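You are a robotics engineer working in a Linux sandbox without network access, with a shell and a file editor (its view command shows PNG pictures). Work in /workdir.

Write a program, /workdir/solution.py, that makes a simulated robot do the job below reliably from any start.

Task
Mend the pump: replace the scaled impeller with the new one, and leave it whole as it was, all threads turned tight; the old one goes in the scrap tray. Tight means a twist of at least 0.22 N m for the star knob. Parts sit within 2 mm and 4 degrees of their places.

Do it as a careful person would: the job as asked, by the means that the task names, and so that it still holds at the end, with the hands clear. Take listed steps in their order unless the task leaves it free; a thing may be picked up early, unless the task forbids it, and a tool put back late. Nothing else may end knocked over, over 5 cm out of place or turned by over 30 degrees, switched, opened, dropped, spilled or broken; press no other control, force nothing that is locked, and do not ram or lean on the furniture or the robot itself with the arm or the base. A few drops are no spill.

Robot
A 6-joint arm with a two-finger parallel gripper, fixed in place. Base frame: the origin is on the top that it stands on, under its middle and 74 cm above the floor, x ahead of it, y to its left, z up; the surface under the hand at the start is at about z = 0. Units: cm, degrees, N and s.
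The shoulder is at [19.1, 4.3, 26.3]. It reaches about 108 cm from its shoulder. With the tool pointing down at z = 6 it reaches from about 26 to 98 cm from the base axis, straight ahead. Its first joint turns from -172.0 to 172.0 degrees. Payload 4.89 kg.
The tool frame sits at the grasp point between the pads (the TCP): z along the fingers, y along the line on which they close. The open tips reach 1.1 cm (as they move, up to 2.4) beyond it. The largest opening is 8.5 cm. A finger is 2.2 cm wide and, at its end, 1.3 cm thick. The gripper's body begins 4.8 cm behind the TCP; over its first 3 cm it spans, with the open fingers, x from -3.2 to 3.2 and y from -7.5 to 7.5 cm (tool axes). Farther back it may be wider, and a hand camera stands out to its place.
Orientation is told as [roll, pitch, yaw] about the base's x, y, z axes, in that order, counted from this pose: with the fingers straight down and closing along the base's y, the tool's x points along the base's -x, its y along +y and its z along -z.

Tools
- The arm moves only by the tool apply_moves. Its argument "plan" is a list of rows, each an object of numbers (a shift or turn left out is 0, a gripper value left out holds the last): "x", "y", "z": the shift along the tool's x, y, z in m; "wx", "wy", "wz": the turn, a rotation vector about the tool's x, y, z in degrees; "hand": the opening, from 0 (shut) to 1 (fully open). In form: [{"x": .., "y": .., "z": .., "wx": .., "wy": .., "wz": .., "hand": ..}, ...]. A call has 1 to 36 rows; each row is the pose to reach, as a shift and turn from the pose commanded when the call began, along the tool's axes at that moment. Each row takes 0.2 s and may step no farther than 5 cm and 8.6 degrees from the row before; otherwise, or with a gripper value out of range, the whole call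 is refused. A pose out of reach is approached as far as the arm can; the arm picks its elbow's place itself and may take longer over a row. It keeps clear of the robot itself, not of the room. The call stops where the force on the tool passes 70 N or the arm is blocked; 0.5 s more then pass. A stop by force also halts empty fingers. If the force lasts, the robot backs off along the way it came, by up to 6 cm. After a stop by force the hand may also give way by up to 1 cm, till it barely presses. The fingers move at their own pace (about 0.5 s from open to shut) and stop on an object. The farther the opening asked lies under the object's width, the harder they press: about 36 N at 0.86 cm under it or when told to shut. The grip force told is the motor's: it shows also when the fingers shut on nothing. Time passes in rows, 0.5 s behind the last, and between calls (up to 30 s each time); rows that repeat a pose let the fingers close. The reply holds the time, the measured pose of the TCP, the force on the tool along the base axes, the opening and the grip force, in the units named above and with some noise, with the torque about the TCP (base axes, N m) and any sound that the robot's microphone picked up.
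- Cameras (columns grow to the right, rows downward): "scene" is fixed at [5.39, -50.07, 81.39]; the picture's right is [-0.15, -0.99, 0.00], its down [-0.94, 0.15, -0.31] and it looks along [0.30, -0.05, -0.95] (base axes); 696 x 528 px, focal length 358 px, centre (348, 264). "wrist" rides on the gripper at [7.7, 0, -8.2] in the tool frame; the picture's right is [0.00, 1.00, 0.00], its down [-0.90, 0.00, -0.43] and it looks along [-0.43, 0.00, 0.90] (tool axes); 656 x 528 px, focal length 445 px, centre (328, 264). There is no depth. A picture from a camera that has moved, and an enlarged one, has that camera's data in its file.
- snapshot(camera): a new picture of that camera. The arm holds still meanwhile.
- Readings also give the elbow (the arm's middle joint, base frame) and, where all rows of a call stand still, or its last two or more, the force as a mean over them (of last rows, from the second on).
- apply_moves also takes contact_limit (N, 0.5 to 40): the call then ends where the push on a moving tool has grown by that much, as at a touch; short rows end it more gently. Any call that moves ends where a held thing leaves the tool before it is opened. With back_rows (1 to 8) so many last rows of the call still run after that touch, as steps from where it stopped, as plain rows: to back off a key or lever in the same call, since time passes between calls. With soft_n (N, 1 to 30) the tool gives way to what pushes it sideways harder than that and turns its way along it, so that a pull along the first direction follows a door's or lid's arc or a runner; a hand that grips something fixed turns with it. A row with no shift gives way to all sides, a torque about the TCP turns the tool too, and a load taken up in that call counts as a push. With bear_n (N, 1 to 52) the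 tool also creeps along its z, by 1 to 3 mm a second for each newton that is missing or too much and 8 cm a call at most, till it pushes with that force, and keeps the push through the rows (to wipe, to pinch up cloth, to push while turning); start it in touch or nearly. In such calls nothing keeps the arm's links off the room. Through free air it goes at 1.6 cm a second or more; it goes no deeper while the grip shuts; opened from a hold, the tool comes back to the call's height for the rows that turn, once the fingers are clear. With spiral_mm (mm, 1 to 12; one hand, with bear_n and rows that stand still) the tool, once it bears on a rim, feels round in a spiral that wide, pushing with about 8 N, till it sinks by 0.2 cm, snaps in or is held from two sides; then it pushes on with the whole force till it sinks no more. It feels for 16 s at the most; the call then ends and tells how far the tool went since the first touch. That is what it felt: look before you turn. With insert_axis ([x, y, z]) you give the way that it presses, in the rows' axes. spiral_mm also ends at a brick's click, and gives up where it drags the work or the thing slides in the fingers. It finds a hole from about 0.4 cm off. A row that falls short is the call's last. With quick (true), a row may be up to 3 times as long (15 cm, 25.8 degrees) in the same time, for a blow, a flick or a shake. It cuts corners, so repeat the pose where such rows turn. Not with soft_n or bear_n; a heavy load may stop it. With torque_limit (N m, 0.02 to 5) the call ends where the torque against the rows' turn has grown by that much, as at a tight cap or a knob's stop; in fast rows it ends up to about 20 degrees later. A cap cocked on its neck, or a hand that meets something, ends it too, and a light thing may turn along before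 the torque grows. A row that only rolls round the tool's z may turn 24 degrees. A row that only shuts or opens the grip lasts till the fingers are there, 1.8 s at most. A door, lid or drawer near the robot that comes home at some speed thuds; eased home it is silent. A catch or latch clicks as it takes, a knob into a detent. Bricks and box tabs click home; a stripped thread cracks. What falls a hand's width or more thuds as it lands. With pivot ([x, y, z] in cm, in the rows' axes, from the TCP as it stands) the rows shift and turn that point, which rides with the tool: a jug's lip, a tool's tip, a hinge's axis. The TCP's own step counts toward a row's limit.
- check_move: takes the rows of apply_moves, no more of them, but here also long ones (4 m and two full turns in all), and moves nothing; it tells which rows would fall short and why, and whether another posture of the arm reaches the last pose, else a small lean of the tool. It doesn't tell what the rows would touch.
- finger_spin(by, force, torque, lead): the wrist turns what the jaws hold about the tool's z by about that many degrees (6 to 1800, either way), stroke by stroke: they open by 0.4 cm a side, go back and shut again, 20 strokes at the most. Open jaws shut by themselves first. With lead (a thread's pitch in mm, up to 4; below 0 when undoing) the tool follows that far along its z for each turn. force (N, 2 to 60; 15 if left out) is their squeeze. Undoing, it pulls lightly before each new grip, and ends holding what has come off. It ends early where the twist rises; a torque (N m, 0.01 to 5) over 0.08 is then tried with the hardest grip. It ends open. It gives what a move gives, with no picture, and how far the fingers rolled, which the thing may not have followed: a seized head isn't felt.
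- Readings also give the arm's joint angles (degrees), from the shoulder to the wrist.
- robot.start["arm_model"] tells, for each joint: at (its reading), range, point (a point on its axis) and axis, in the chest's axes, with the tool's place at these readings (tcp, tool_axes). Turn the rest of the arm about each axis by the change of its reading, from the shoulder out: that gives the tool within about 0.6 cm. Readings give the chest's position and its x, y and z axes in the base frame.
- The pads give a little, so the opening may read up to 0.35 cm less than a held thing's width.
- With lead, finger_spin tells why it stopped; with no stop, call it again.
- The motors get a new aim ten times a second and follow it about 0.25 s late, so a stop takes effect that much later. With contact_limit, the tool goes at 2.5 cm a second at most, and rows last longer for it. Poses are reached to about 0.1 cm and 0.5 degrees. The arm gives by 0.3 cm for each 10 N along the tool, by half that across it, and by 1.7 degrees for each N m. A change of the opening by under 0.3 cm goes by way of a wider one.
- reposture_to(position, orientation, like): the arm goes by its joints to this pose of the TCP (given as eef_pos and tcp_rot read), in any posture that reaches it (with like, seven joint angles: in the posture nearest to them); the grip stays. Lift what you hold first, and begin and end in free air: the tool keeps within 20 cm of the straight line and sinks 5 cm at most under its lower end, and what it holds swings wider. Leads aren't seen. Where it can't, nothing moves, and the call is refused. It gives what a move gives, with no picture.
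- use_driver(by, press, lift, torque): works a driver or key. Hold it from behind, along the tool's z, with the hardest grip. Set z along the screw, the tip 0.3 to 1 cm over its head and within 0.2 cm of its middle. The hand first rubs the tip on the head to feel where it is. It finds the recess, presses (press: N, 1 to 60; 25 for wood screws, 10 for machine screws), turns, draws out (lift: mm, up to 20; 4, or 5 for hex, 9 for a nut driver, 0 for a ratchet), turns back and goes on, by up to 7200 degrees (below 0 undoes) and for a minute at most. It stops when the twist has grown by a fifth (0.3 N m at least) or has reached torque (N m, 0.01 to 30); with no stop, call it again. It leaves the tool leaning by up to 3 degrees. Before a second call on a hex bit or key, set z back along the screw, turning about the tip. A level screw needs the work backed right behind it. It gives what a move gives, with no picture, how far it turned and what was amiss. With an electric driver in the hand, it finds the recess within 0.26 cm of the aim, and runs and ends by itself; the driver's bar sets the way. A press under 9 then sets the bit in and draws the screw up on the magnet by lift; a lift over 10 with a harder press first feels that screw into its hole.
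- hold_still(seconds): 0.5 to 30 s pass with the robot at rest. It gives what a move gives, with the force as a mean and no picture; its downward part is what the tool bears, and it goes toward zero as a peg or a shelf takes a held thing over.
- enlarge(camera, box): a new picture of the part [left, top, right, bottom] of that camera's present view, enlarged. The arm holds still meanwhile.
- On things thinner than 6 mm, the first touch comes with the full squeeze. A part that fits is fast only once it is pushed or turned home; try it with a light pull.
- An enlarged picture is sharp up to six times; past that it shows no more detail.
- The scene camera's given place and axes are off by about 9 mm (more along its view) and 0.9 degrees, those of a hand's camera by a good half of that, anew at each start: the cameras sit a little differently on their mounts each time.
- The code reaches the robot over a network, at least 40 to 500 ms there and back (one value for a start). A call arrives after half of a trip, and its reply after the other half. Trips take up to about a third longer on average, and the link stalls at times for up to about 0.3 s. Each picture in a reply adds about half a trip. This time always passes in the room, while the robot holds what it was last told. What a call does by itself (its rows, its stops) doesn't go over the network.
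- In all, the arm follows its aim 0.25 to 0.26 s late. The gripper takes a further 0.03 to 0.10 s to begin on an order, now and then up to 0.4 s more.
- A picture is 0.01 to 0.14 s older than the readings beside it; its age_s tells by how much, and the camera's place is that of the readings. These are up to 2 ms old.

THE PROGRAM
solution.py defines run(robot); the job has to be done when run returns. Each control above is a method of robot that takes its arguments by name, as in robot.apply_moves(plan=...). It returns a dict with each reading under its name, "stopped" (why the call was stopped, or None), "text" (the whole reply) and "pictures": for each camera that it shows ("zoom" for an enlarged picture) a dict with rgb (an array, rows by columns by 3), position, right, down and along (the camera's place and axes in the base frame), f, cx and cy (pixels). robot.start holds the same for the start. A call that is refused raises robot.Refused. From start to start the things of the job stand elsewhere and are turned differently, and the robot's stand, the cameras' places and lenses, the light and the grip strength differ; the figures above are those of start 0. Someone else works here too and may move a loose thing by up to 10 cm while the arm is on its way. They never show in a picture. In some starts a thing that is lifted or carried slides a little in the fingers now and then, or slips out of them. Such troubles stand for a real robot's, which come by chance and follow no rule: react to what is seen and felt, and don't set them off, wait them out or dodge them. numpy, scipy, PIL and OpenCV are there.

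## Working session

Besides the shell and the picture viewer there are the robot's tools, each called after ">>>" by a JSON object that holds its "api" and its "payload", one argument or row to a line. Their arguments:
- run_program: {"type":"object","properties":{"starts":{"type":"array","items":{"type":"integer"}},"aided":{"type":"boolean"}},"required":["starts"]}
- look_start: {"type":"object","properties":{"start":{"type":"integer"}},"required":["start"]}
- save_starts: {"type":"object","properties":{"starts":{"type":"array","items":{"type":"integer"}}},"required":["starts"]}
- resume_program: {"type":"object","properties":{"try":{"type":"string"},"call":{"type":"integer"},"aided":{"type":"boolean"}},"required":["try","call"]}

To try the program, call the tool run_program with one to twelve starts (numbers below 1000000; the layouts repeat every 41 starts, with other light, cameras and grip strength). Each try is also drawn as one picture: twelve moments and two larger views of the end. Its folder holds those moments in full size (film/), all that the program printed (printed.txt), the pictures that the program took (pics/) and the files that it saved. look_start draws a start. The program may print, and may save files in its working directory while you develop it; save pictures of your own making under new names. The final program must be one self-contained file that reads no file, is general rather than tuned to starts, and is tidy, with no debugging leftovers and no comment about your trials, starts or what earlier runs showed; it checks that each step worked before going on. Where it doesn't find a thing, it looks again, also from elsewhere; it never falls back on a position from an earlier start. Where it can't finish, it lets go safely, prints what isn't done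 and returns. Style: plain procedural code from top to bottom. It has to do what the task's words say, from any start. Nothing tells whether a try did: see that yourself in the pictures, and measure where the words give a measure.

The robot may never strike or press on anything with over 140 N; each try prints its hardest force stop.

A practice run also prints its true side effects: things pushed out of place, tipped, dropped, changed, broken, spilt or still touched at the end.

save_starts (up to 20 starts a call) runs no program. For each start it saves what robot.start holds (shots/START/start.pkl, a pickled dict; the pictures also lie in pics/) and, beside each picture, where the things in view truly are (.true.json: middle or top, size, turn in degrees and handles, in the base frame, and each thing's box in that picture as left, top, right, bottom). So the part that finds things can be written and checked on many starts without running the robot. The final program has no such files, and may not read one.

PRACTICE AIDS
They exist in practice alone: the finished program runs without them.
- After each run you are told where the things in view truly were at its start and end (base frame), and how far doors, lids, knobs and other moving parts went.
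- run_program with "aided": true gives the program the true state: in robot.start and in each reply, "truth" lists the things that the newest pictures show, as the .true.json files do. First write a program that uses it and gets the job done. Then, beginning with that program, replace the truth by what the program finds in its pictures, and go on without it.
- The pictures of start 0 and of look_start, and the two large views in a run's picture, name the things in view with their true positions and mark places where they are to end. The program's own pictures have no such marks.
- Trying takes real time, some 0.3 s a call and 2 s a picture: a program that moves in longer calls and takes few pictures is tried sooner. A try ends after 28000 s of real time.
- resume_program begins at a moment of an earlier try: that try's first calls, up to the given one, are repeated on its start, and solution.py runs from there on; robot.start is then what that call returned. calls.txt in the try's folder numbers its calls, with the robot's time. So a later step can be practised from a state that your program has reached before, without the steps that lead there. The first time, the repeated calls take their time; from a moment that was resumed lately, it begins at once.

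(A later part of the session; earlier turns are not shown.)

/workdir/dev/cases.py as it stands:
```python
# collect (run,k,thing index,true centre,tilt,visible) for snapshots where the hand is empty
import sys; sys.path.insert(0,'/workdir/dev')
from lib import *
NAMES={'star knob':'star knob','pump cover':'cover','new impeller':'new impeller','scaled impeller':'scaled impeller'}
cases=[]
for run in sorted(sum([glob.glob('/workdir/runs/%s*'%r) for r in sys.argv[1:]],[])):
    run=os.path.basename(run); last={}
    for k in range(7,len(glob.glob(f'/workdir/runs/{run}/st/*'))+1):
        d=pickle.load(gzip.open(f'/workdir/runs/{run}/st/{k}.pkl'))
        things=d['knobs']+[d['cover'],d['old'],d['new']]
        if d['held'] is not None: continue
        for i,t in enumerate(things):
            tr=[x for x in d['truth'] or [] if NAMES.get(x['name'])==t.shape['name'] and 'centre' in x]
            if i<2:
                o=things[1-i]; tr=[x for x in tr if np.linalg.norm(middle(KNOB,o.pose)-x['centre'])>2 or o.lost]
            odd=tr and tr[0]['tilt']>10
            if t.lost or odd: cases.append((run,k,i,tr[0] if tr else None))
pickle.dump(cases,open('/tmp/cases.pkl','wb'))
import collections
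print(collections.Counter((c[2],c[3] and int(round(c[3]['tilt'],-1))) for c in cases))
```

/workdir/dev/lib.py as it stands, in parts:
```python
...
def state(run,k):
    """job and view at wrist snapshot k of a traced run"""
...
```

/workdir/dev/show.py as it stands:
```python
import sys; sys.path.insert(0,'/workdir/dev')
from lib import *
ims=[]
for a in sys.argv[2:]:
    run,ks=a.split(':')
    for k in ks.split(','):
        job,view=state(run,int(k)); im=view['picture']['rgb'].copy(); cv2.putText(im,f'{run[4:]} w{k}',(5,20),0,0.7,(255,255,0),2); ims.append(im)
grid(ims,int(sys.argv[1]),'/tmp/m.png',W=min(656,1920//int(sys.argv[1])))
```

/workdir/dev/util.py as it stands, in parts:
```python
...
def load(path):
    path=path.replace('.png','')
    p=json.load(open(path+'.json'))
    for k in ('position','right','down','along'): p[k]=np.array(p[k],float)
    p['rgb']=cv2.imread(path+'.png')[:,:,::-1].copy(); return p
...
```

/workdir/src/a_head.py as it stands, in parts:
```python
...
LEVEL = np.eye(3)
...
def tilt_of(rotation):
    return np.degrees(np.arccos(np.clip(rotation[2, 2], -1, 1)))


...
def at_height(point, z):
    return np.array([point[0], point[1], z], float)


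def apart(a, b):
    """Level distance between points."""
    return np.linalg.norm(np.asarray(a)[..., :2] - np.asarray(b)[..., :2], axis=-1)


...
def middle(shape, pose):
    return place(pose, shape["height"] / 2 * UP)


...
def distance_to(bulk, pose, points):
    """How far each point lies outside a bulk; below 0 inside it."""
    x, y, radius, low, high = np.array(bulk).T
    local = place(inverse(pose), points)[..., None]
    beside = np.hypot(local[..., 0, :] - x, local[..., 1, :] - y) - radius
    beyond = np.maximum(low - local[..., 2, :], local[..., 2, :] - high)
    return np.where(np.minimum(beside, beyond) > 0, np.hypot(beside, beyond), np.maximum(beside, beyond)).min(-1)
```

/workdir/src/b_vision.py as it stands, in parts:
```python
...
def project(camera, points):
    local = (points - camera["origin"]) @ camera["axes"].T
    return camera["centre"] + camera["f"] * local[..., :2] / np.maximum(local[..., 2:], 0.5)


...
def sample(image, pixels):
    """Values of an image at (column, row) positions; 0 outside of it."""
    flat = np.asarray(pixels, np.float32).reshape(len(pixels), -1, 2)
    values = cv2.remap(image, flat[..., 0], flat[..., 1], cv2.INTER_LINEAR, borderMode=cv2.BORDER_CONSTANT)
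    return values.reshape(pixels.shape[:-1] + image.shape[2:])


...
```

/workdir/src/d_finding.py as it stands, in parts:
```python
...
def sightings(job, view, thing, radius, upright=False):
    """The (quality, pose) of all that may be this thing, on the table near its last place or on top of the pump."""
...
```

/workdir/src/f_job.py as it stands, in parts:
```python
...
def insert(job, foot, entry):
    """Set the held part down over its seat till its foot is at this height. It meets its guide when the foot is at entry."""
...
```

>>> {"api": "run_program", "payload": {
  "starts": [84,85,86,87]
}}

```text
start 84: the program ran to its end; ended at 1100 s after 222 calls; force stops 0; side effects: none; picture: runs/019_start84/film.png
truly, at the start (base frame, cm): new impeller middle [13.1, -79.1, 3.5], turned 1.0 degrees; pump cover middle [30.4, -65.0, 13.1], turned 90.0 degrees; star knob middle [30.4, -71.6, 13.4], turned 90.0 degrees; star knob middle [30.4, -58.4, 13.4], turned 90.0 degrees; scaled impeller middle [30.4, -65.0, 9.4], turned 90.0 degrees; pump scrap top [15.6, -43.4, 0.4], turned 128.0 degrees; rubber gasket middle [33.3, 13.0, 1.9], turned 90.0 degrees; gasket rest middle [33.3, 13.0, 0.9], turned 90.0 degrees
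truly, at the end (base frame, cm): new impeller middle [30.4, -64.9, 9.4], turned -74.0 degrees; pump cover middle [30.4, -65.1, 13.1], turned 90.0 degrees; star knob middle [30.4, -71.6, 13.4], turned 146.0 degrees; star knob middle [30.4, -58.4, 13.4], turned -13.0 degrees; scaled impeller middle [15.4, -43.7, 3.9], turned 75.0 degrees; pump scrap top [15.6, -43.4, 0.4], turned 128.0 degrees; scrap tray middle [15.6, -43.4, 1.8], turned 128.0 degrees; leaflet middle [-7.8, -59.4, 13.3], turned 95.0 degrees
The pump is mended.

start 85: the program ran to its end; ended at 1067 s after 203 calls; force stops 0; side effects: none; picture: runs/019_start85/film.png
truly, at the start (base frame, cm): new impeller middle [13.1, -70.3, 3.5], turned 179.0 degrees; pump cover middle [30.5, -65.0, 13.1], turned 90.0 degrees; star knob middle [30.5, -71.6, 13.4], turned 90.0 degrees; star knob middle [30.5, -58.4, 13.4], turned 90.0 degrees; scaled impeller middle [30.5, -65.0, 9.4], turned 90.0 degrees; pump scrap top [25.2, -42.9, 0.4], turned 62.0 degrees; leaflet middle [-7.8, -75.1, 13.3], turned 85.0 degrees; scrap tray middle [25.2, -42.9, 1.8], turned 62.0 degrees
truly, at the end (base frame, cm): new impeller middle [30.6, -65.0, 9.4], turned 103.0 degrees; pump cover middle [30.5, -64.9, 13.1], turned 90.0 degrees; star knob middle [30.5, -71.6, 13.4], turned 24.0 degrees; star knob middle [30.5, -58.4, 13.4], turned 146.0 degrees; scaled impeller middle [25.1, -42.8, 3.9], turned 90.0 degrees; pump scrap top [25.2, -42.9, 0.4], turned 62.0 degrees; scrap tray middle [25.2, -42.9, 1.8], turned 62.0 degrees
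The pump is mended.

start 86: the program ran to its end; ended at 1004 s after 209 calls; force stops 0; side effects: none; picture: runs/019_start86/film.png
truly, at the start (base frame, cm): new impeller middle [32.9, -82.2, 3.5], turned -63.0 degrees; pump cover middle [30.5, -65.0, 13.1], turned 90.0 degrees; star knob middle [30.5, -71.6, 13.4], turned 90.0 degrees; star knob middle [30.5, -58.4, 13.4], turned 90.0 degrees; scaled impeller middle [30.5, -65.0, 9.4], turned 90.0 degrees; pump scrap top [18.7, -44.5, 0.4], turned 77.0 degrees; leaflet middle [-4.5, -71.5, 13.3], turned 94.0 degrees; scrap tray middle [18.7, -44.5, 1.8], turned 77.0 degrees
truly, at the end (base frame, cm): new impeller middle [30.5, -65.1, 9.4], turned -153.0 degrees; pump cover middle [30.4, -65.1, 13.1], turned 90.0 degrees; star knob middle [30.5, -71.6, 13.4], turned 85.0 degrees; star knob middle [30.5, -58.4, 13.4], turned 26.0 degrees; scaled impeller middle [18.4, -44.5, 3.9], turned 75.0 degrees; pump scrap top [18.7, -44.5, 0.4], turned 77.0 degrees; scrap tray middle [18.7, -44.5, 1.8], turned 77.0 degrees; leaflet middle [-4.5, -71.5, 13.3], turned 94.0 degrees
The pump is mended.

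start 87: the program ran to its end; ended at 1027 s after 213 calls; force stops 0; side effects: none; picture: runs/019_start87/film.png
truly, at the start (base frame, cm): new impeller middle [25.7, -79.7, 3.5], turned 29.0 degrees; pump cover middle [30.5, -65.0, 13.1], turned 90.0 degrees; star knob middle [30.5, -71.6, 13.4], turned 90.0 degrees; star knob middle [30.5, -58.4, 13.4], turned 90.0 degrees; scaled impeller middle [30.5, -65.0, 9.4], turned 90.0 degrees; pump scrap top [23.1, -45.7, 0.4], turned 73.0 degrees; scrap tray middle [23.1, -45.7, 1.8], turned 73.0 degrees
truly, at the end (base frame, cm): new impeller middle [30.4, -65.0, 9.4], turned -59.0 degrees; pump cover middle [30.4, -65.0, 13.1], turned 90.0 degrees; star knob middle [30.5, -71.6, 13.4], turned -156.0 degrees; star knob middle [30.5, -58.4, 13.4], turned 73.0 degrees; scaled impeller middle [23.1, -45.8, 3.9], turned 90.0 degrees; scrap tray middle [23.1, -45.7, 1.8], turned 73.0 degrees; leaflet middle [-1.6, -67.5, 13.3], turned 92.0 degrees
The pump is mended.
```

```bash
cd /workdir; cp solution.py dev/fallback1.py; grep -l gasket -r shots/*/ --include=*.true.json | head -30; ls runs/019_start84 runs/019_start84/film; python - <<'E'
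import json,glob
for f in sorted(glob.glob('/workdir/shots/*/**/*scene*.true.json',recursive=True)):
    d=json.load(open(f))
    things=d if isinstance(d,list) else d.get('things',d)
    for t in things:
        if 'gasket' in t['name']: print(f.split('/')[3],t)
E
```

```text
shots/2/pics/000_wrist.true.json
shots/2/pics/000_scene.true.json
shots/20/pics/000_wrist.true.json
shots/20/pics/000_scene.true.json
shots/8/pics/000_wrist.true.json
shots/8/pics/000_scene.true.json
runs/019_start84:
calls.txt
film
film.png
pics
printed.txt
solution.py

runs/019_start84/film:
00_0s.png
01_18s.png
02_36s.png
03_72s.png
04_224s.png
05_287s.png
06_463s.png
07_541s.png
08_639s.png
09_752s.png
10_969s.png
11_1100s.png
2 {'name': 'rubber gasket', 'centre': [33.3, 13.0, 1.9], 'size': [8.4, 8.4, 0.4], 'yaw': 90.0, 'tilt': 0, 'foot_top_z': [1.7, 2.1], 'box': [41, 340, 78, 371]}
2 {'name': 'gasket rest', 'centre': [33.3, 13.0, 0.9], 'size': [10.0, 10.0, 1.7], 'yaw': 90.0, 'tilt': 0, 'foot_top_z': [0.0, 1.7], 'box': [34, 339, 92, 376]}
20 {'name': 'rubber gasket', 'centre': [33.3, 13.0, 1.9], 'size': [8.4, 8.4, 0.4], 'yaw': 90.0, 'tilt': 0, 'foot_top_z': [1.7, 2.1], 'box': [55, 387, 91, 420]}
20 {'name': 'gasket rest', 'centre': [33.3, 13.0, 0.9], 'size': [10.0, 10.0, 1.7], 'yaw': 90.0, 'tilt': 0, 'foot_top_z': [0.0, 1.7], 'box': [49, 383, 104, 428]}
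8 {'name': 'rubber gasket', 'centre': [33.3, 13.0, 1.9], 'size': [8.4, 8.4, 0.4], 'yaw': 90.0, 'tilt': 0, 'foot_top_z': [1.7, 2.1], 'box': [162, 223, 187, 243]}
8 {'name': 'gasket rest', 'centre': [33.3, 13.0, 0.9], 'size': [10.0, 10.0, 1.7], 'yaw': 90.0, 'tilt': 0, 'foot_top_z': [0.0, 1.7], 'box': [156, 219, 197, 253]}
```

View /workdir/runs/019_start84/film.png

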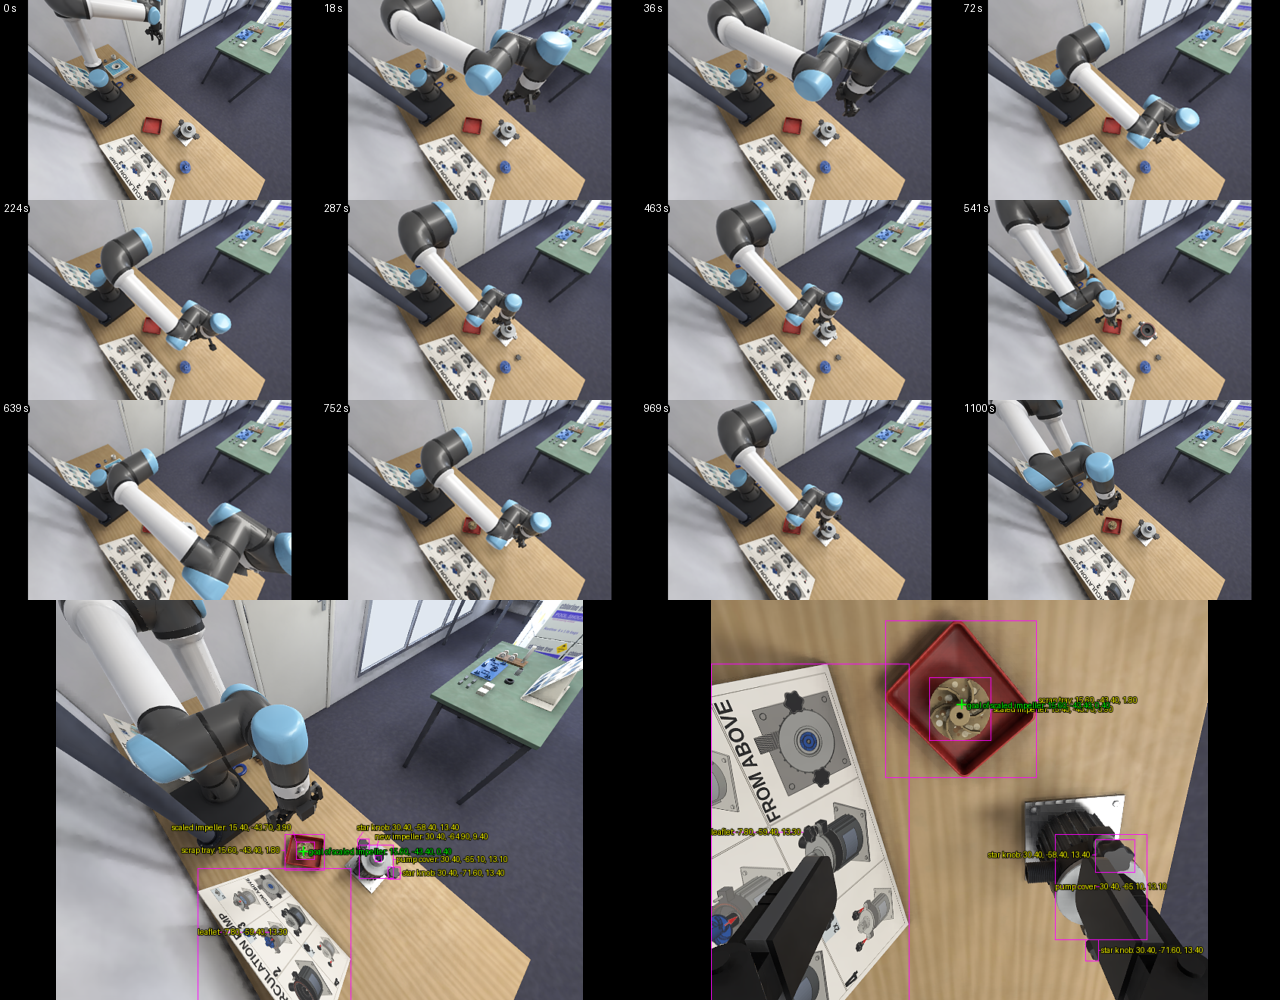

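```bash
cd /workdir; ls /tmp/cases.pkl; ls runs | tr '\n' ' '; python dev/cases.py 018 016; cat dev/util.py | head -40; python - <<'E'
import pickle
c=pickle.load(open('/tmp/cases.pkl','rb'))
print(len(c)); print([x for x in c if x[3]][:2])
E
```

```text
/tmp/cases.pkl
003_start1 004_start12 005_start12 006_start12 007_start12 008_start12 009_start13 009_start18 009_start27 009_start29 009_start31 009_start33 009_start38 009_start7 010_start0 010_start31 010_start33 010_start7 011_start0 011_start27 011_start7 012_start0 012_start27 012_start31 012_start7 013_start31 013_start7 014_start0 014_start27 014_start31 014_start7 015_start0 015_start12 015_start42 015_start43 015_start44 015_start45 015_start50 015_start51 015_start54 015_start55 015_start70 015_start74 016_start0 016_start50 016_start54 016_start70 017_start0 017_start31 017_start50 017_start54 017_start55 017_start7 017_start70 017_start74 018_start0 018_start31 018_start50 018_start54 018_start55 018_start7 018_start70 018_start74 019_start84 019_start85 019_start86 019_start87 Counter({(4, 60): 62, (3, 60): 59, (0, 60): 46, (1, 90): 36, (4, 0): 26, (1, 180): 23, (0, 180): 15, (1, 50): 15, (4, 130): 10, (1, 60): 10, (0, 0): 10, (3, 0): 10, (0, 50): 9, (2, 0): 8, (1, 0): 4, (0, 90): 4})
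import numpy as np, cv2, json, glob, pickle, re, os
def load(path):
    path=path.replace('.png','')
    p=json.load(open(path+'.json'))
    for k in ('position','right','down','along'): p[k]=np.array(p[k],float)
    p['rgb']=cv2.imread(path+'.png')[:,:,::-1].copy(); return p
def start_truth(s):
    return json.load(open(f'/workdir/shots/{s%41}/pics/000_scene.true.json'))['things']
def grid(ims,cols,out,W=None):
    if W: ims=[cv2.resize(i,(W,int(W*ims[0].shape[0]/ims[0].shape[1])),interpolation=cv2.INTER_AREA if W<i.shape[1] else cv2.INTER_CUBIC) for i in ims]
    ims=[i if i.ndim==3 else np.dstack([i]*3) for i in ims]
    while len(ims)%cols: ims.append(ims[0]*0)
    cv2.imwrite(out,np.vstack([np.hstack(ims[i:i+cols]) for i in range(0,len(ims),cols)])[:,:,::-1])
347
[('016_start0', 11, 4, {'name': 'new impeller', 'centre': [15.7, -71.1, 3.5], 'size': [7.0, 7.0, 7.0], 'yaw': -8.0, 'tilt': 0, 'foot_top_z': [0.0, 7.0]}), ('016_start0', 12, 4, {'name': 'new impeller', 'centre': [15.7, -71.1, 3.5], 'size': [7.0, 7.0, 7.0], 'yaw': -8.0, 'tilt': 0, 'foot_top_z': [0.0, 7.0]})]
```

```bash
cd /workdir; cat > dev/b1.py <<'E'
# benchmark of the search for lost things
import sys; sys.path.insert(0,'/workdir/dev')
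from lib import *
import time
from multiprocessing import Pool
cv2.setNumThreads(1)
def visible(job,view,thing,tr):
    c=np.array(tr['centre'])
    if c[2]<-1: return 0
    u=project(view,c+thing.shape['radius']*0.7*np.vstack([np.eye(3),-np.eye(3)]))
    v=sample(view['clear'],u).mean()
    ray=np.linspace(c,view['origin'],80)[2:]
    if c[2]<8 and (distance_to([(0,0,5.3,0,11.3)],job.pump,ray)<0.3).any(): v*=0.3
    return v
def one(case):
    run,k,i,tr=case
    job,view=state(run,k); thing=(job.knobs+[job.cover,job.old,job.new])[i]
    job.base=np.array(job.base)
    vis=visible(job,view,thing,tr) if tr else 0
    thing.pose=(at_height(job.hand[0],0),LEVEL); thing.lost=True
    t=time.time(); res=sorted(sightings(job,view,thing,max(14,job.hand[0][2])),key=lambda r:-r[0]); t=time.time()-t
    out=[]
    for q,p in res:
        d=np.linalg.norm(middle(thing.shape,p)-tr['centre']) if tr else 99
        out.append((q,d,abs(tilt_of(p[1])-tr['tilt']) if tr else 99,p))
    return dict(case=case,vis=vis,t=t,res=out,dist=np.linalg.norm(view['origin']-tr['centre']),inr=apart(job.hand[0],tr['centre'])<max(14,job.hand[0][2]))
if __name__=='__main__':
    cases=pickle.load(open('/tmp/cases.pkl','rb'))
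    sel=sys.argv[2]
    cases=[c for c in cases if (c[2]<2)==(sel=='k') and (c[2]<2 or c[3]['tilt']>10 or c[3]['foot_top_z'][0]>1)][::int(sys.argv[3]) if len(sys.argv)>3 else 1]
    with Pool(2) as P: R=P.map(one,cases,1)
    pickle.dump(R,open(sys.argv[1],'wb'))
E
cat > dev/b2.py <<'E'
import sys,pickle,numpy as np
R=pickle.load(open(sys.argv[1],'rb')); n=dict(ok=0,pose=0,false=0,miss=0,none_ok=0,none_false=0)
for r in R:
    run,k,i,tr=r['case']; res=r['res']; seen=r['vis']>0.7 and r['inr']
    top=res[0] if res else None
    if top and top[1]<0.7 and top[2]<12: kind='ok'
    elif top and top[1]<2.5: kind='pose'
    elif seen: kind='false' if top else 'miss'
    else: kind='none_false' if top else 'none_ok'
    n[kind]+=1
    if kind not in('ok','none_ok') and len(sys.argv)>2: print(kind,run,k,i,tr['centre'],tr['tilt'],'vis%.1f d%.0f'%(r['vis'],r['dist']),' '.join('(q%.2f e%.1f t%.0f z%.0f)'%(*x[:3],x[3][0][2]) for x in res[:3]))
print(n,'time %.1f'%np.mean([r['t'] for r in R]))
ok=[r['res'][0][0] for r in R if r['res'] and r['res'][0][1]<0.7 and r['res'][0][2]<12]
bad=[max([x[0] for x in r['res'] if x[1]>2.5],default=0) for r in R]
print('ok q',np.percentile(ok,[0,5,25,50]).round(2),'false q',np.percentile(bad,[50,75,90,97,100]).round(2))
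E
time OMP_NUM_THREADS=1 python dev/b1.py /tmp/k0.pkl k; python dev/b2.py /tmp/k0.pkl v
```

```text
pose 018_start0 14 0 [21.4, -77.5, 1.5] 58 vis1.0 d22 (q0.57 e0.2 t122 z3) (q0.54 e0.3 t3 z1)
false 018_start31 28 1 [22.0, 40.5, 1.9] 90 vis1.0 d16 (q0.56 e10.3 t3 z2)
pose 018_start31 29 1 [22.0, 40.5, 1.9] 90 vis1.0 d20 (q0.52 e0.7 t90 z3) (q0.52 e0.5 t26 z1)
miss 018_start31 35 0 [21.8, 40.3, 1.5] 53 vis1.0 d17 
miss 018_start31 35 1 [21.8, 40.3, 1.5] 53 vis1.0 d17 
pose 018_start31 37 0 [21.8, 40.3, 1.5] 53 vis1.0 d27 (q0.58 e0.1 t127 z3) (q0.53 e0.5 t53 z0)
pose 018_start31 37 1 [21.8, 40.3, 1.5] 53 vis1.0 d27 (q0.58 e0.1 t127 z3) (q0.53 e0.5 t53 z0)
miss 018_start31 38 1 [21.8, 40.3, 1.5] 53 vis1.0 d21 
false 018_start31 39 0 [21.8, 40.3, 1.5] 53 vis1.0 d38 (q0.79 e33.5 t97 z14) (q0.79 e33.5 t97 z14) (q0.75 e31.9 t48 z13)
false 018_start31 39 1 [21.8, 40.3, 1.5] 53 vis1.0 d38 (q0.79 e33.5 t97 z14) (q0.79 e33.5 t97 z14) (q0.75 e31.9 t48 z13)
none_false 018_start31 40 0 [21.8, 40.3, 1.5] 53 vis0.0 d39 (q0.69 e40.1 t36 z2) (q0.64 e40.5 t127 z3) (q0.62 e40.2 t36 z2)
none_false 018_start31 40 1 [21.8, 40.3, 1.5] 53 vis0.0 d39 (q0.69 e40.1 t36 z2) (q0.64 e40.5 t127 z3) (q0.62 e40.2 t36 z2)
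none_false 018_start31 41 0 [21.8, 40.3, 1.5] 53 vis0.0 d48 (q0.68 e28.1 t7 z1) (q0.68 e28.3 t7 z1) (q0.51 e29.4 t34 z2)
none_false 018_start31 41 1 [21.8, 40.3, 1.5] 53 vis0.0 d48 (q0.68 e28.1 t7 z1) (q0.68 e28.3 t7 z1) (q0.51 e29.4 t34 z2)
none_false 018_start31 42 0 [21.8, 40.3, 1.5] 53 vis0.0 d19 (q0.84 e31.0 t53 z12)
none_false 018_start31 42 1 [21.8, 40.3, 1.5] 53 vis0.0 d19 (q0.74 e42.7 t53 z12)
none_false 018_start31 43 0 [21.8, 40.3, 1.5] 53 vis0.0 d45 (q0.62 e37.2 t38 z2) (q0.59 e36.6 t50 z13) (q0.56 e37.3 t53 z0)
none_false 018_start31 43 1 [21.8, 40.3, 1.5] 53 vis0.0 d45 (q0.62 e37.2 t38 z2) (q0.59 e36.6 t50 z13) (q0.56 e37.3 t53 z0)
none_false 018_start50 80 0 [86.7, 1.9, 1.5] 58 vis0.8 d58 (q0.71 e40.1 t122 z3) (q0.69 e40.1 t37 z2) (q0.68 e40.4 t3 z1)
none_false 018_start50 80 1 [86.7, 1.9, 1.5] 58 vis0.8 d58 (q0.71 e40.1 t122 z3) (q0.69 e40.1 t37 z2) (q0.68 e40.4 t3 z1)
none_false 018_start50 81 0 [86.7, 1.9, 1.5] 58 vis0.0 d55 (q0.86 e48.7 t58 z12) (q0.86 e48.7 t57 z12) (q0.86 e48.7 t58 z12)
none_false 018_start50 81 1 [86.7, 1.9, 1.5] 58 vis0.0 d55 (q0.67 e43.5 t31 z13) (q0.65 e37.3 t33 z2) (q0.60 e36.8 t5 z1)
none_false 018_start50 82 0 [86.7, 1.9, 1.5] 58 vis0.0 d42 (q0.50 e43.6 t58 z0)
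none_false 018_start50 82 1 [86.7, 1.9, 1.5] 58 vis0.0 d42 (q0.50 e43.6 t58 z0)
none_false 018_start50 83 0 [86.7, 1.9, 1.5] 58 vis0.0 d53 (q0.92 e48.7 t58 z12) (q0.91 e48.7 t56 z12) (q0.90 e48.7 t58 z12)
none_false 018_start50 83 1 [86.7, 1.9, 1.5] 58 vis0.0 d53 (q0.65 e43.4 t4 z12) (q0.65 e42.4 t111 z14) (q0.64 e42.5 t46 z15)
none_false 018_start50 84 0 [86.7, 1.9, 1.5] 58 vis0.0 d49 (q0.92 e48.7 t57 z12) (q0.92 e48.7 t58 z12) (q0.92 e48.7 t58 z12)
none_false 018_start50 84 1 [86.7, 1.9, 1.5] 58 vis0.0 d49 (q0.79 e41.8 t36 z13) (q0.63 e43.9 t122 z3) (q0.59 e43.7 t58 z0)
none_false 018_start50 85 0 [86.7, 1.9, 1.5] 58 vis0.0 d54 (q0.72 e48.6 t58 z12) (q0.70 e39.5 t3 z1) (q0.70 e48.7 t58 z12)
none_false 018_start50 85 1 [86.7, 1.9, 1.5] 58 vis0.0 d54 (q0.70 e39.5 t3 z1) (q0.69 e39.4 t32 z2) (q0.59 e39.6 t122 z3)
none_false 018_start50 86 0 [86.7, 1.9, 1.5] 58 vis0.0 d46 (q0.57 e42.3 t31 z2) (q0.56 e42.2 t32 z13) (q0.52 e42.5 t32 z2)
none_false 018_start50 86 1 [86.7, 1.9, 1.5] 58 vis0.0 d46 (q0.57 e42.3 t31 z2) (q0.56 e42.2 t32 z13) (q0.52 e42.5 t32 z2)
none_false 018_start50 87 0 [86.7, 1.9, 1.5] 58 vis0.0 d46 (q0.88 e48.7 t58 z12) (q0.88 e48.7 t58 z12) (q0.87 e48.7 t58 z12)
none_false 018_start50 87 1 [86.7, 1.9, 1.5] 58 vis0.0 d46 (q0.64 e43.6 t58 z0) (q0.63 e43.7 t1 z1) (q0.62 e43.9 t122 z3)
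miss 018_start54 15 0 [36.7, 33.1, 1.5] 58 vis1.0 d22 
none_false 018_start54 84 0 [16.5, 34.7, 1.4] 180 vis0.7 d41 (q0.94 e35.3 t180 z12) (q0.92 e35.2 t180 z12) (q0.76 e0.1 t0 z3)
miss 018_start54 91 1 [72.9, 25.5, 1.9] 90 vis1.0 d17 
pose 018_start54 92 1 [72.9, 25.5, 1.9] 90 vis1.0 d22 (q0.52 e0.5 t32 z1)
pose 018_start54 93 1 [72.9, 25.5, 1.9] 90 vis1.0 d17 (q0.52 e0.1 t90 z3)
miss 018_start54 97 1 [72.9, 24.9, 1.5] 53 vis1.0 d17 
pose 018_start54 98 1 [72.9, 24.9, 1.5] 53 vis1.0 d22 (q0.59 e0.1 t127 z3) (q0.57 e0.3 t6 z1) (q0.55 e0.7 t53 z0)
pose 018_start54 99 1 [72.9, 24.9, 1.5] 53 vis1.0 d17 (q0.52 e0.6 t53 z0) (q0.52 e0.6 t53 z0) (q0.51 e0.9 t37 z2)
miss 018_start54 100 1 [72.9, 24.9, 1.5] 53 vis1.0 d13 
none_false 018_start55 51 0 [32.5, 37.8, -72.5] 58 vis0.0 d113 (q0.65 e78.3 t1 z1) (q0.65 e87.1 t6 z11) (q0.64 e78.7 t33 z2)
none_false 018_start55 53 0 [32.5, 37.8, -72.5] 58 vis0.0 d107 (q0.67 e88.2 t35 z13) (q0.61 e88.2 t37 z13) (q0.56 e77.2 t58 z0)
none_false 018_start55 54 0 [32.5, 37.8, -72.5] 58 vis0.0 d107 (q0.68 e78.1 t5 z1) (q0.65 e78.1 t6 z1) (q0.63 e77.9 t58 z0)
none_false 018_start55 56 0 [32.5, 37.8, -72.5] 58 vis0.0 d117 (q0.57 e88.7 t50 z14) (q0.56 e87.4 t109 z14) (q0.56 e87.4 t109 z14)
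none_false 018_start55 60 0 [32.5, 37.8, -72.5] 58 vis0.0 d116 (q0.54 e88.4 t5 z13) (q0.53 e88.2 t30 z14) (q0.53 e88.2 t30 z14)
none_false 018_start55 61 0 [32.5, 37.8, -72.5] 58 vis0.0 d104 (q0.59 e75.2 t31 z2) (q0.54 e77.8 t122 z3) (q0.53 e77.9 t5 z1)
none_false 018_start55 62 0 [32.5, 37.8, -72.5] 58 vis0.0 d110 (q0.64 e76.9 t122 z3) (q0.59 e88.0 t1 z13) (q0.59 e77.1 t32 z2)
none_false 018_start55 63 0 [32.5, 37.8, -72.5] 58 vis0.0 d99 (q0.58 e78.1 t122 z3) (q0.56 e78.0 t3 z1) (q0.53 e87.7 t24 z13)
none_false 018_start55 65 0 [32.5, 37.8, -72.5] 58 vis0.0 d115 (q0.64 e76.6 t34 z2) (q0.63 e89.4 t33 z14) (q0.63 e89.4 t33 z14)
none_false 018_start55 66 0 [32.5, 37.8, -72.5] 58 vis0.0 d102 (q0.58 e78.2 t7 z1) (q0.57 e78.1 t122 z3) (q0.57 e78.4 t30 z2)
none_false 018_start55 67 0 [32.5, 37.8, -72.5] 58 vis0.0 d96 (q0.72 e88.2 t42 z11) (q0.52 e87.3 t120 z14) (q0.52 e87.3 t120 z14)
none_false 018_start55 68 0 [32.5, 37.8, -72.5] 58 vis0.0 d109 (q0.62 e77.3 t34 z2) (q0.60 e77.0 t122 z3) (q0.59 e77.1 t3 z1)
none_false 018_start55 69 0 [32.5, 37.8, -72.5] 58 vis0.0 d97 (q0.65 e78.4 t29 z2) (q0.65 e78.4 t29 z2) (q0.52 e78.1 t58 z0)
none_false 018_start55 71 0 [32.5, 37.8, -72.5] 58 vis0.0 d90 (q0.62 e87.3 t119 z14) (q0.56 e87.2 t119 z14) (q0.55 e87.3 t120 z14)
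none_false 018_start55 72 0 [32.5, 37.8, -72.5] 58 vis0.0 d103 (q0.62 e77.5 t3 z1) (q0.56 e87.3 t52 z11) (q0.54 e87.5 t111 z14)
none_false 018_start55 73 0 [32.5, 37.8, -72.5] 58 vis0.0 d106 (q0.70 e87.8 t3 z12) (q0.64 e77.7 t3 z1) (q0.62 e77.4 t58 z0)
none_false 018_start55 74 0 [32.5, 37.8, -72.5] 58 vis0.0 d109 (q0.69 e75.8 t122 z3) (q0.69 e75.8 t122 z3) (q0.66 e76.0 t58 z0)
none_false 018_start7 12 0 [54.3, -68.9, -72.6] 180 vis0.0 d115 (q0.61 e89.2 t169 z12) (q0.52 e88.9 t106 z12)
none_false 018_start7 12 1 [54.3, -68.9, -72.6] 180 vis0.0 d115 (q0.95 e89.6 t179 z12) (q0.95 e89.6 t179 z12) (q0.94 e89.6 t180 z12)
none_false 018_start7 13 0 [54.3, -68.9, -72.6] 180 vis0.0 d110 (q0.71 e80.7 t90 z2) (q0.65 e88.6 t73 z13) (q0.63 e88.8 t90 z13)
none_false 018_start7 13 1 [54.3, -68.9, -72.6] 180 vis0.0 d110 (q0.96 e89.8 t180 z12) (q0.95 e89.9 t180 z12) (q0.95 e89.8 t180 z12)
none_false 018_start7 14 0 [54.3, -68.9, -72.6] 180 vis0.0 d98 (q0.67 e89.5 t165 z11) (q0.64 e90.5 t17 z14) (q0.55 e89.8 t14 z13)
none_false 018_start7 14 1 [54.3, -68.9, -72.6] 180 vis0.0 d98 (q0.94 e89.9 t180 z12) (q0.93 e89.9 t180 z12) (q0.93 e89.9 t180 z12)
none_false 018_start7 15 0 [54.3, -68.9, -72.6] 180 vis0.0 d107 (q0.67 e82.5 t118 z1) (q0.67 e82.6 t89 z2) (q0.61 e82.6 t0 z3)
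none_false 018_start7 15 1 [54.3, -68.9, -72.6] 180 vis0.0 d107 (q0.81 e89.8 t178 z12) (q0.80 e89.8 t180 z12) (q0.75 e89.8 t180 z12)
none_false 018_start7 17 0 [54.3, -68.9, -72.6] 180 vis0.0 d103 (q0.66 e80.2 t91 z2) (q0.56 e79.9 t0 z3) (q0.56 e79.9 t0 z3)
none_false 018_start7 17 1 [54.3, -68.9, -72.6] 180 vis0.0 d103 (q0.66 e80.2 t91 z2) (q0.56 e79.9 t0 z3) (q0.56 e79.9 t0 z3)
miss 018_start70 28 1 [42.4, -63.5, 1.9] 90 vis1.0 d17 
pose 018_start70 29 1 [42.4, -63.5, 1.9] 90 vis1.0 d21 (q0.63 e0.4 t90 z3) (q0.61 e14.0 t90 z3) (q0.51 e0.7 t1 z2)
miss 018_start70 31 1 [42.4, -63.5, 1.9] 90 vis1.0 d13 
false 018_start70 33 1 [42.3, -63.4, 1.9] 90 vis1.0 d38 (q0.70 e22.0 t90 z3) (q0.68 e22.3 t26 z1) (q0.67 e0.5 t29 z1)
none_false 018_start70 34 1 [42.3, -63.4, 1.9] 90 vis0.2 d36 (q0.85 e13.9 t0 z2) (q0.68 e22.0 t8 z13) (q0.62 e24.2 t84 z14)
none_false 018_start70 37 1 [42.3, -63.4, 1.9] 90 vis0.0 d39 (q0.74 e20.6 t1 z2) (q0.71 e20.2 t29 z1) (q0.69 e20.1 t90 z3)
none_false 018_start70 38 1 [42.3, -63.4, 1.9] 90 vis0.0 d31 (q0.62 e19.8 t83 z14) (q0.59 e20.8 t84 z14) (q0.58 e21.1 t16 z13)
none_false 018_start70 39 1 [42.3, -63.4, 1.9] 90 vis0.0 d32 (q0.61 e21.5 t36 z13) (q0.61 e21.3 t13 z14) (q0.59 e20.9 t29 z1)
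false 018_start70 41 1 [42.3, -63.4, 1.9] 90 vis1.0 d21 (q0.74 e18.0 t89 z11) (q0.72 e17.9 t88 z11) (q0.72 e18.3 t82 z14)
none_false 018_start70 42 1 [42.3, -63.4, 1.9] 90 vis0.0 d36 (q0.71 e17.3 t28 z1) (q0.70 e17.6 t90 z3) (q0.70 e17.5 t4 z2)
none_false 018_start70 43 1 [42.3, -63.4, 1.9] 90 vis0.8 d35 (q0.59 e21.3 t30 z1) (q0.54 e21.0 t26 z1) (q0.53 e20.4 t90 z3)
none_false 018_start70 44 1 [42.3, -63.4, 1.9] 90 vis0.0 d30 (q0.77 e14.1 t0 z2) (q0.54 e13.7 t90 z3)
none_false 018_start70 45 1 [42.3, -63.4, 1.9] 90 vis0.5 d23 (q0.68 e13.2 t4 z2) (q0.61 e18.2 t0 z2) (q0.59 e12.7 t32 z1)
none_false 018_start70 46 1 [42.3, -63.4, 1.9] 90 vis0.0 d19 (q0.65 e18.8 t2 z2) (q0.54 e19.0 t1 z2)
none_false 018_start70 47 1 [42.3, -63.4, 1.9] 90 vis0.0 d27 (q0.68 e26.4 t90 z12) (q0.65 e15.6 t90 z3) (q0.61 e18.6 t28 z1)
false 018_start70 48 1 [42.3, -63.4, 1.9] 90 vis1.0 d42 (q0.68 e12.6 t0 z2) (q0.65 e12.5 t90 z3) (q0.65 e13.1 t90 z0)
false 018_start70 49 1 [42.3, -63.4, 1.9] 90 vis1.0 d24 (q0.73 e18.9 t88 z11) (q0.71 e18.9 t87 z11) (q0.68 e19.2 t87 z14)
none_false 018_start70 52 1 [42.3, -63.4, 1.9] 90 vis0.0 d16 (q0.55 e12.4 t27 z1) (q0.53 e12.4 t0 z2) (q0.53 e11.8 t90 z3)
none_false 018_start70 53 1 [42.3, -63.4, 1.9] 90 vis0.7 d19 (q0.64 e11.7 t90 z3) (q0.61 e0.6 t27 z1) (q0.59 e0.5 t90 z3)
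false 018_start70 56 1 [42.3, -63.4, 1.9] 90 vis1.0 d13 (q0.76 e10.9 t90 z3) (q0.64 e10.9 t90 z3)
miss 018_start74 75 0 [66.3, -41.6, 1.9] 90 vis1.0 d17 
false 018_start74 76 0 [66.3, -41.6, 1.9] 90 vis1.0 d21 (q0.62 e12.8 t0 z2) (q0.54 e0.4 t31 z1)
{'ok': 68, 'pose': 9, 'false': 9, 'miss': 10, 'none_ok': 12, 'none_false': 64} time 4.1
ok q [0.52 0.64 0.79 0.83] false q [0.6  0.69 0.77 0.92 0.96]
real	6m4.251s
user	11m49.589s
sys	0m2.402s
```

```bash
cd /workdir; python dev/show.py 3 018_start31:28,35,39 018_start54:15,91,97 018_start70:41,48 018_start55:54
```

```text
(no output)
```

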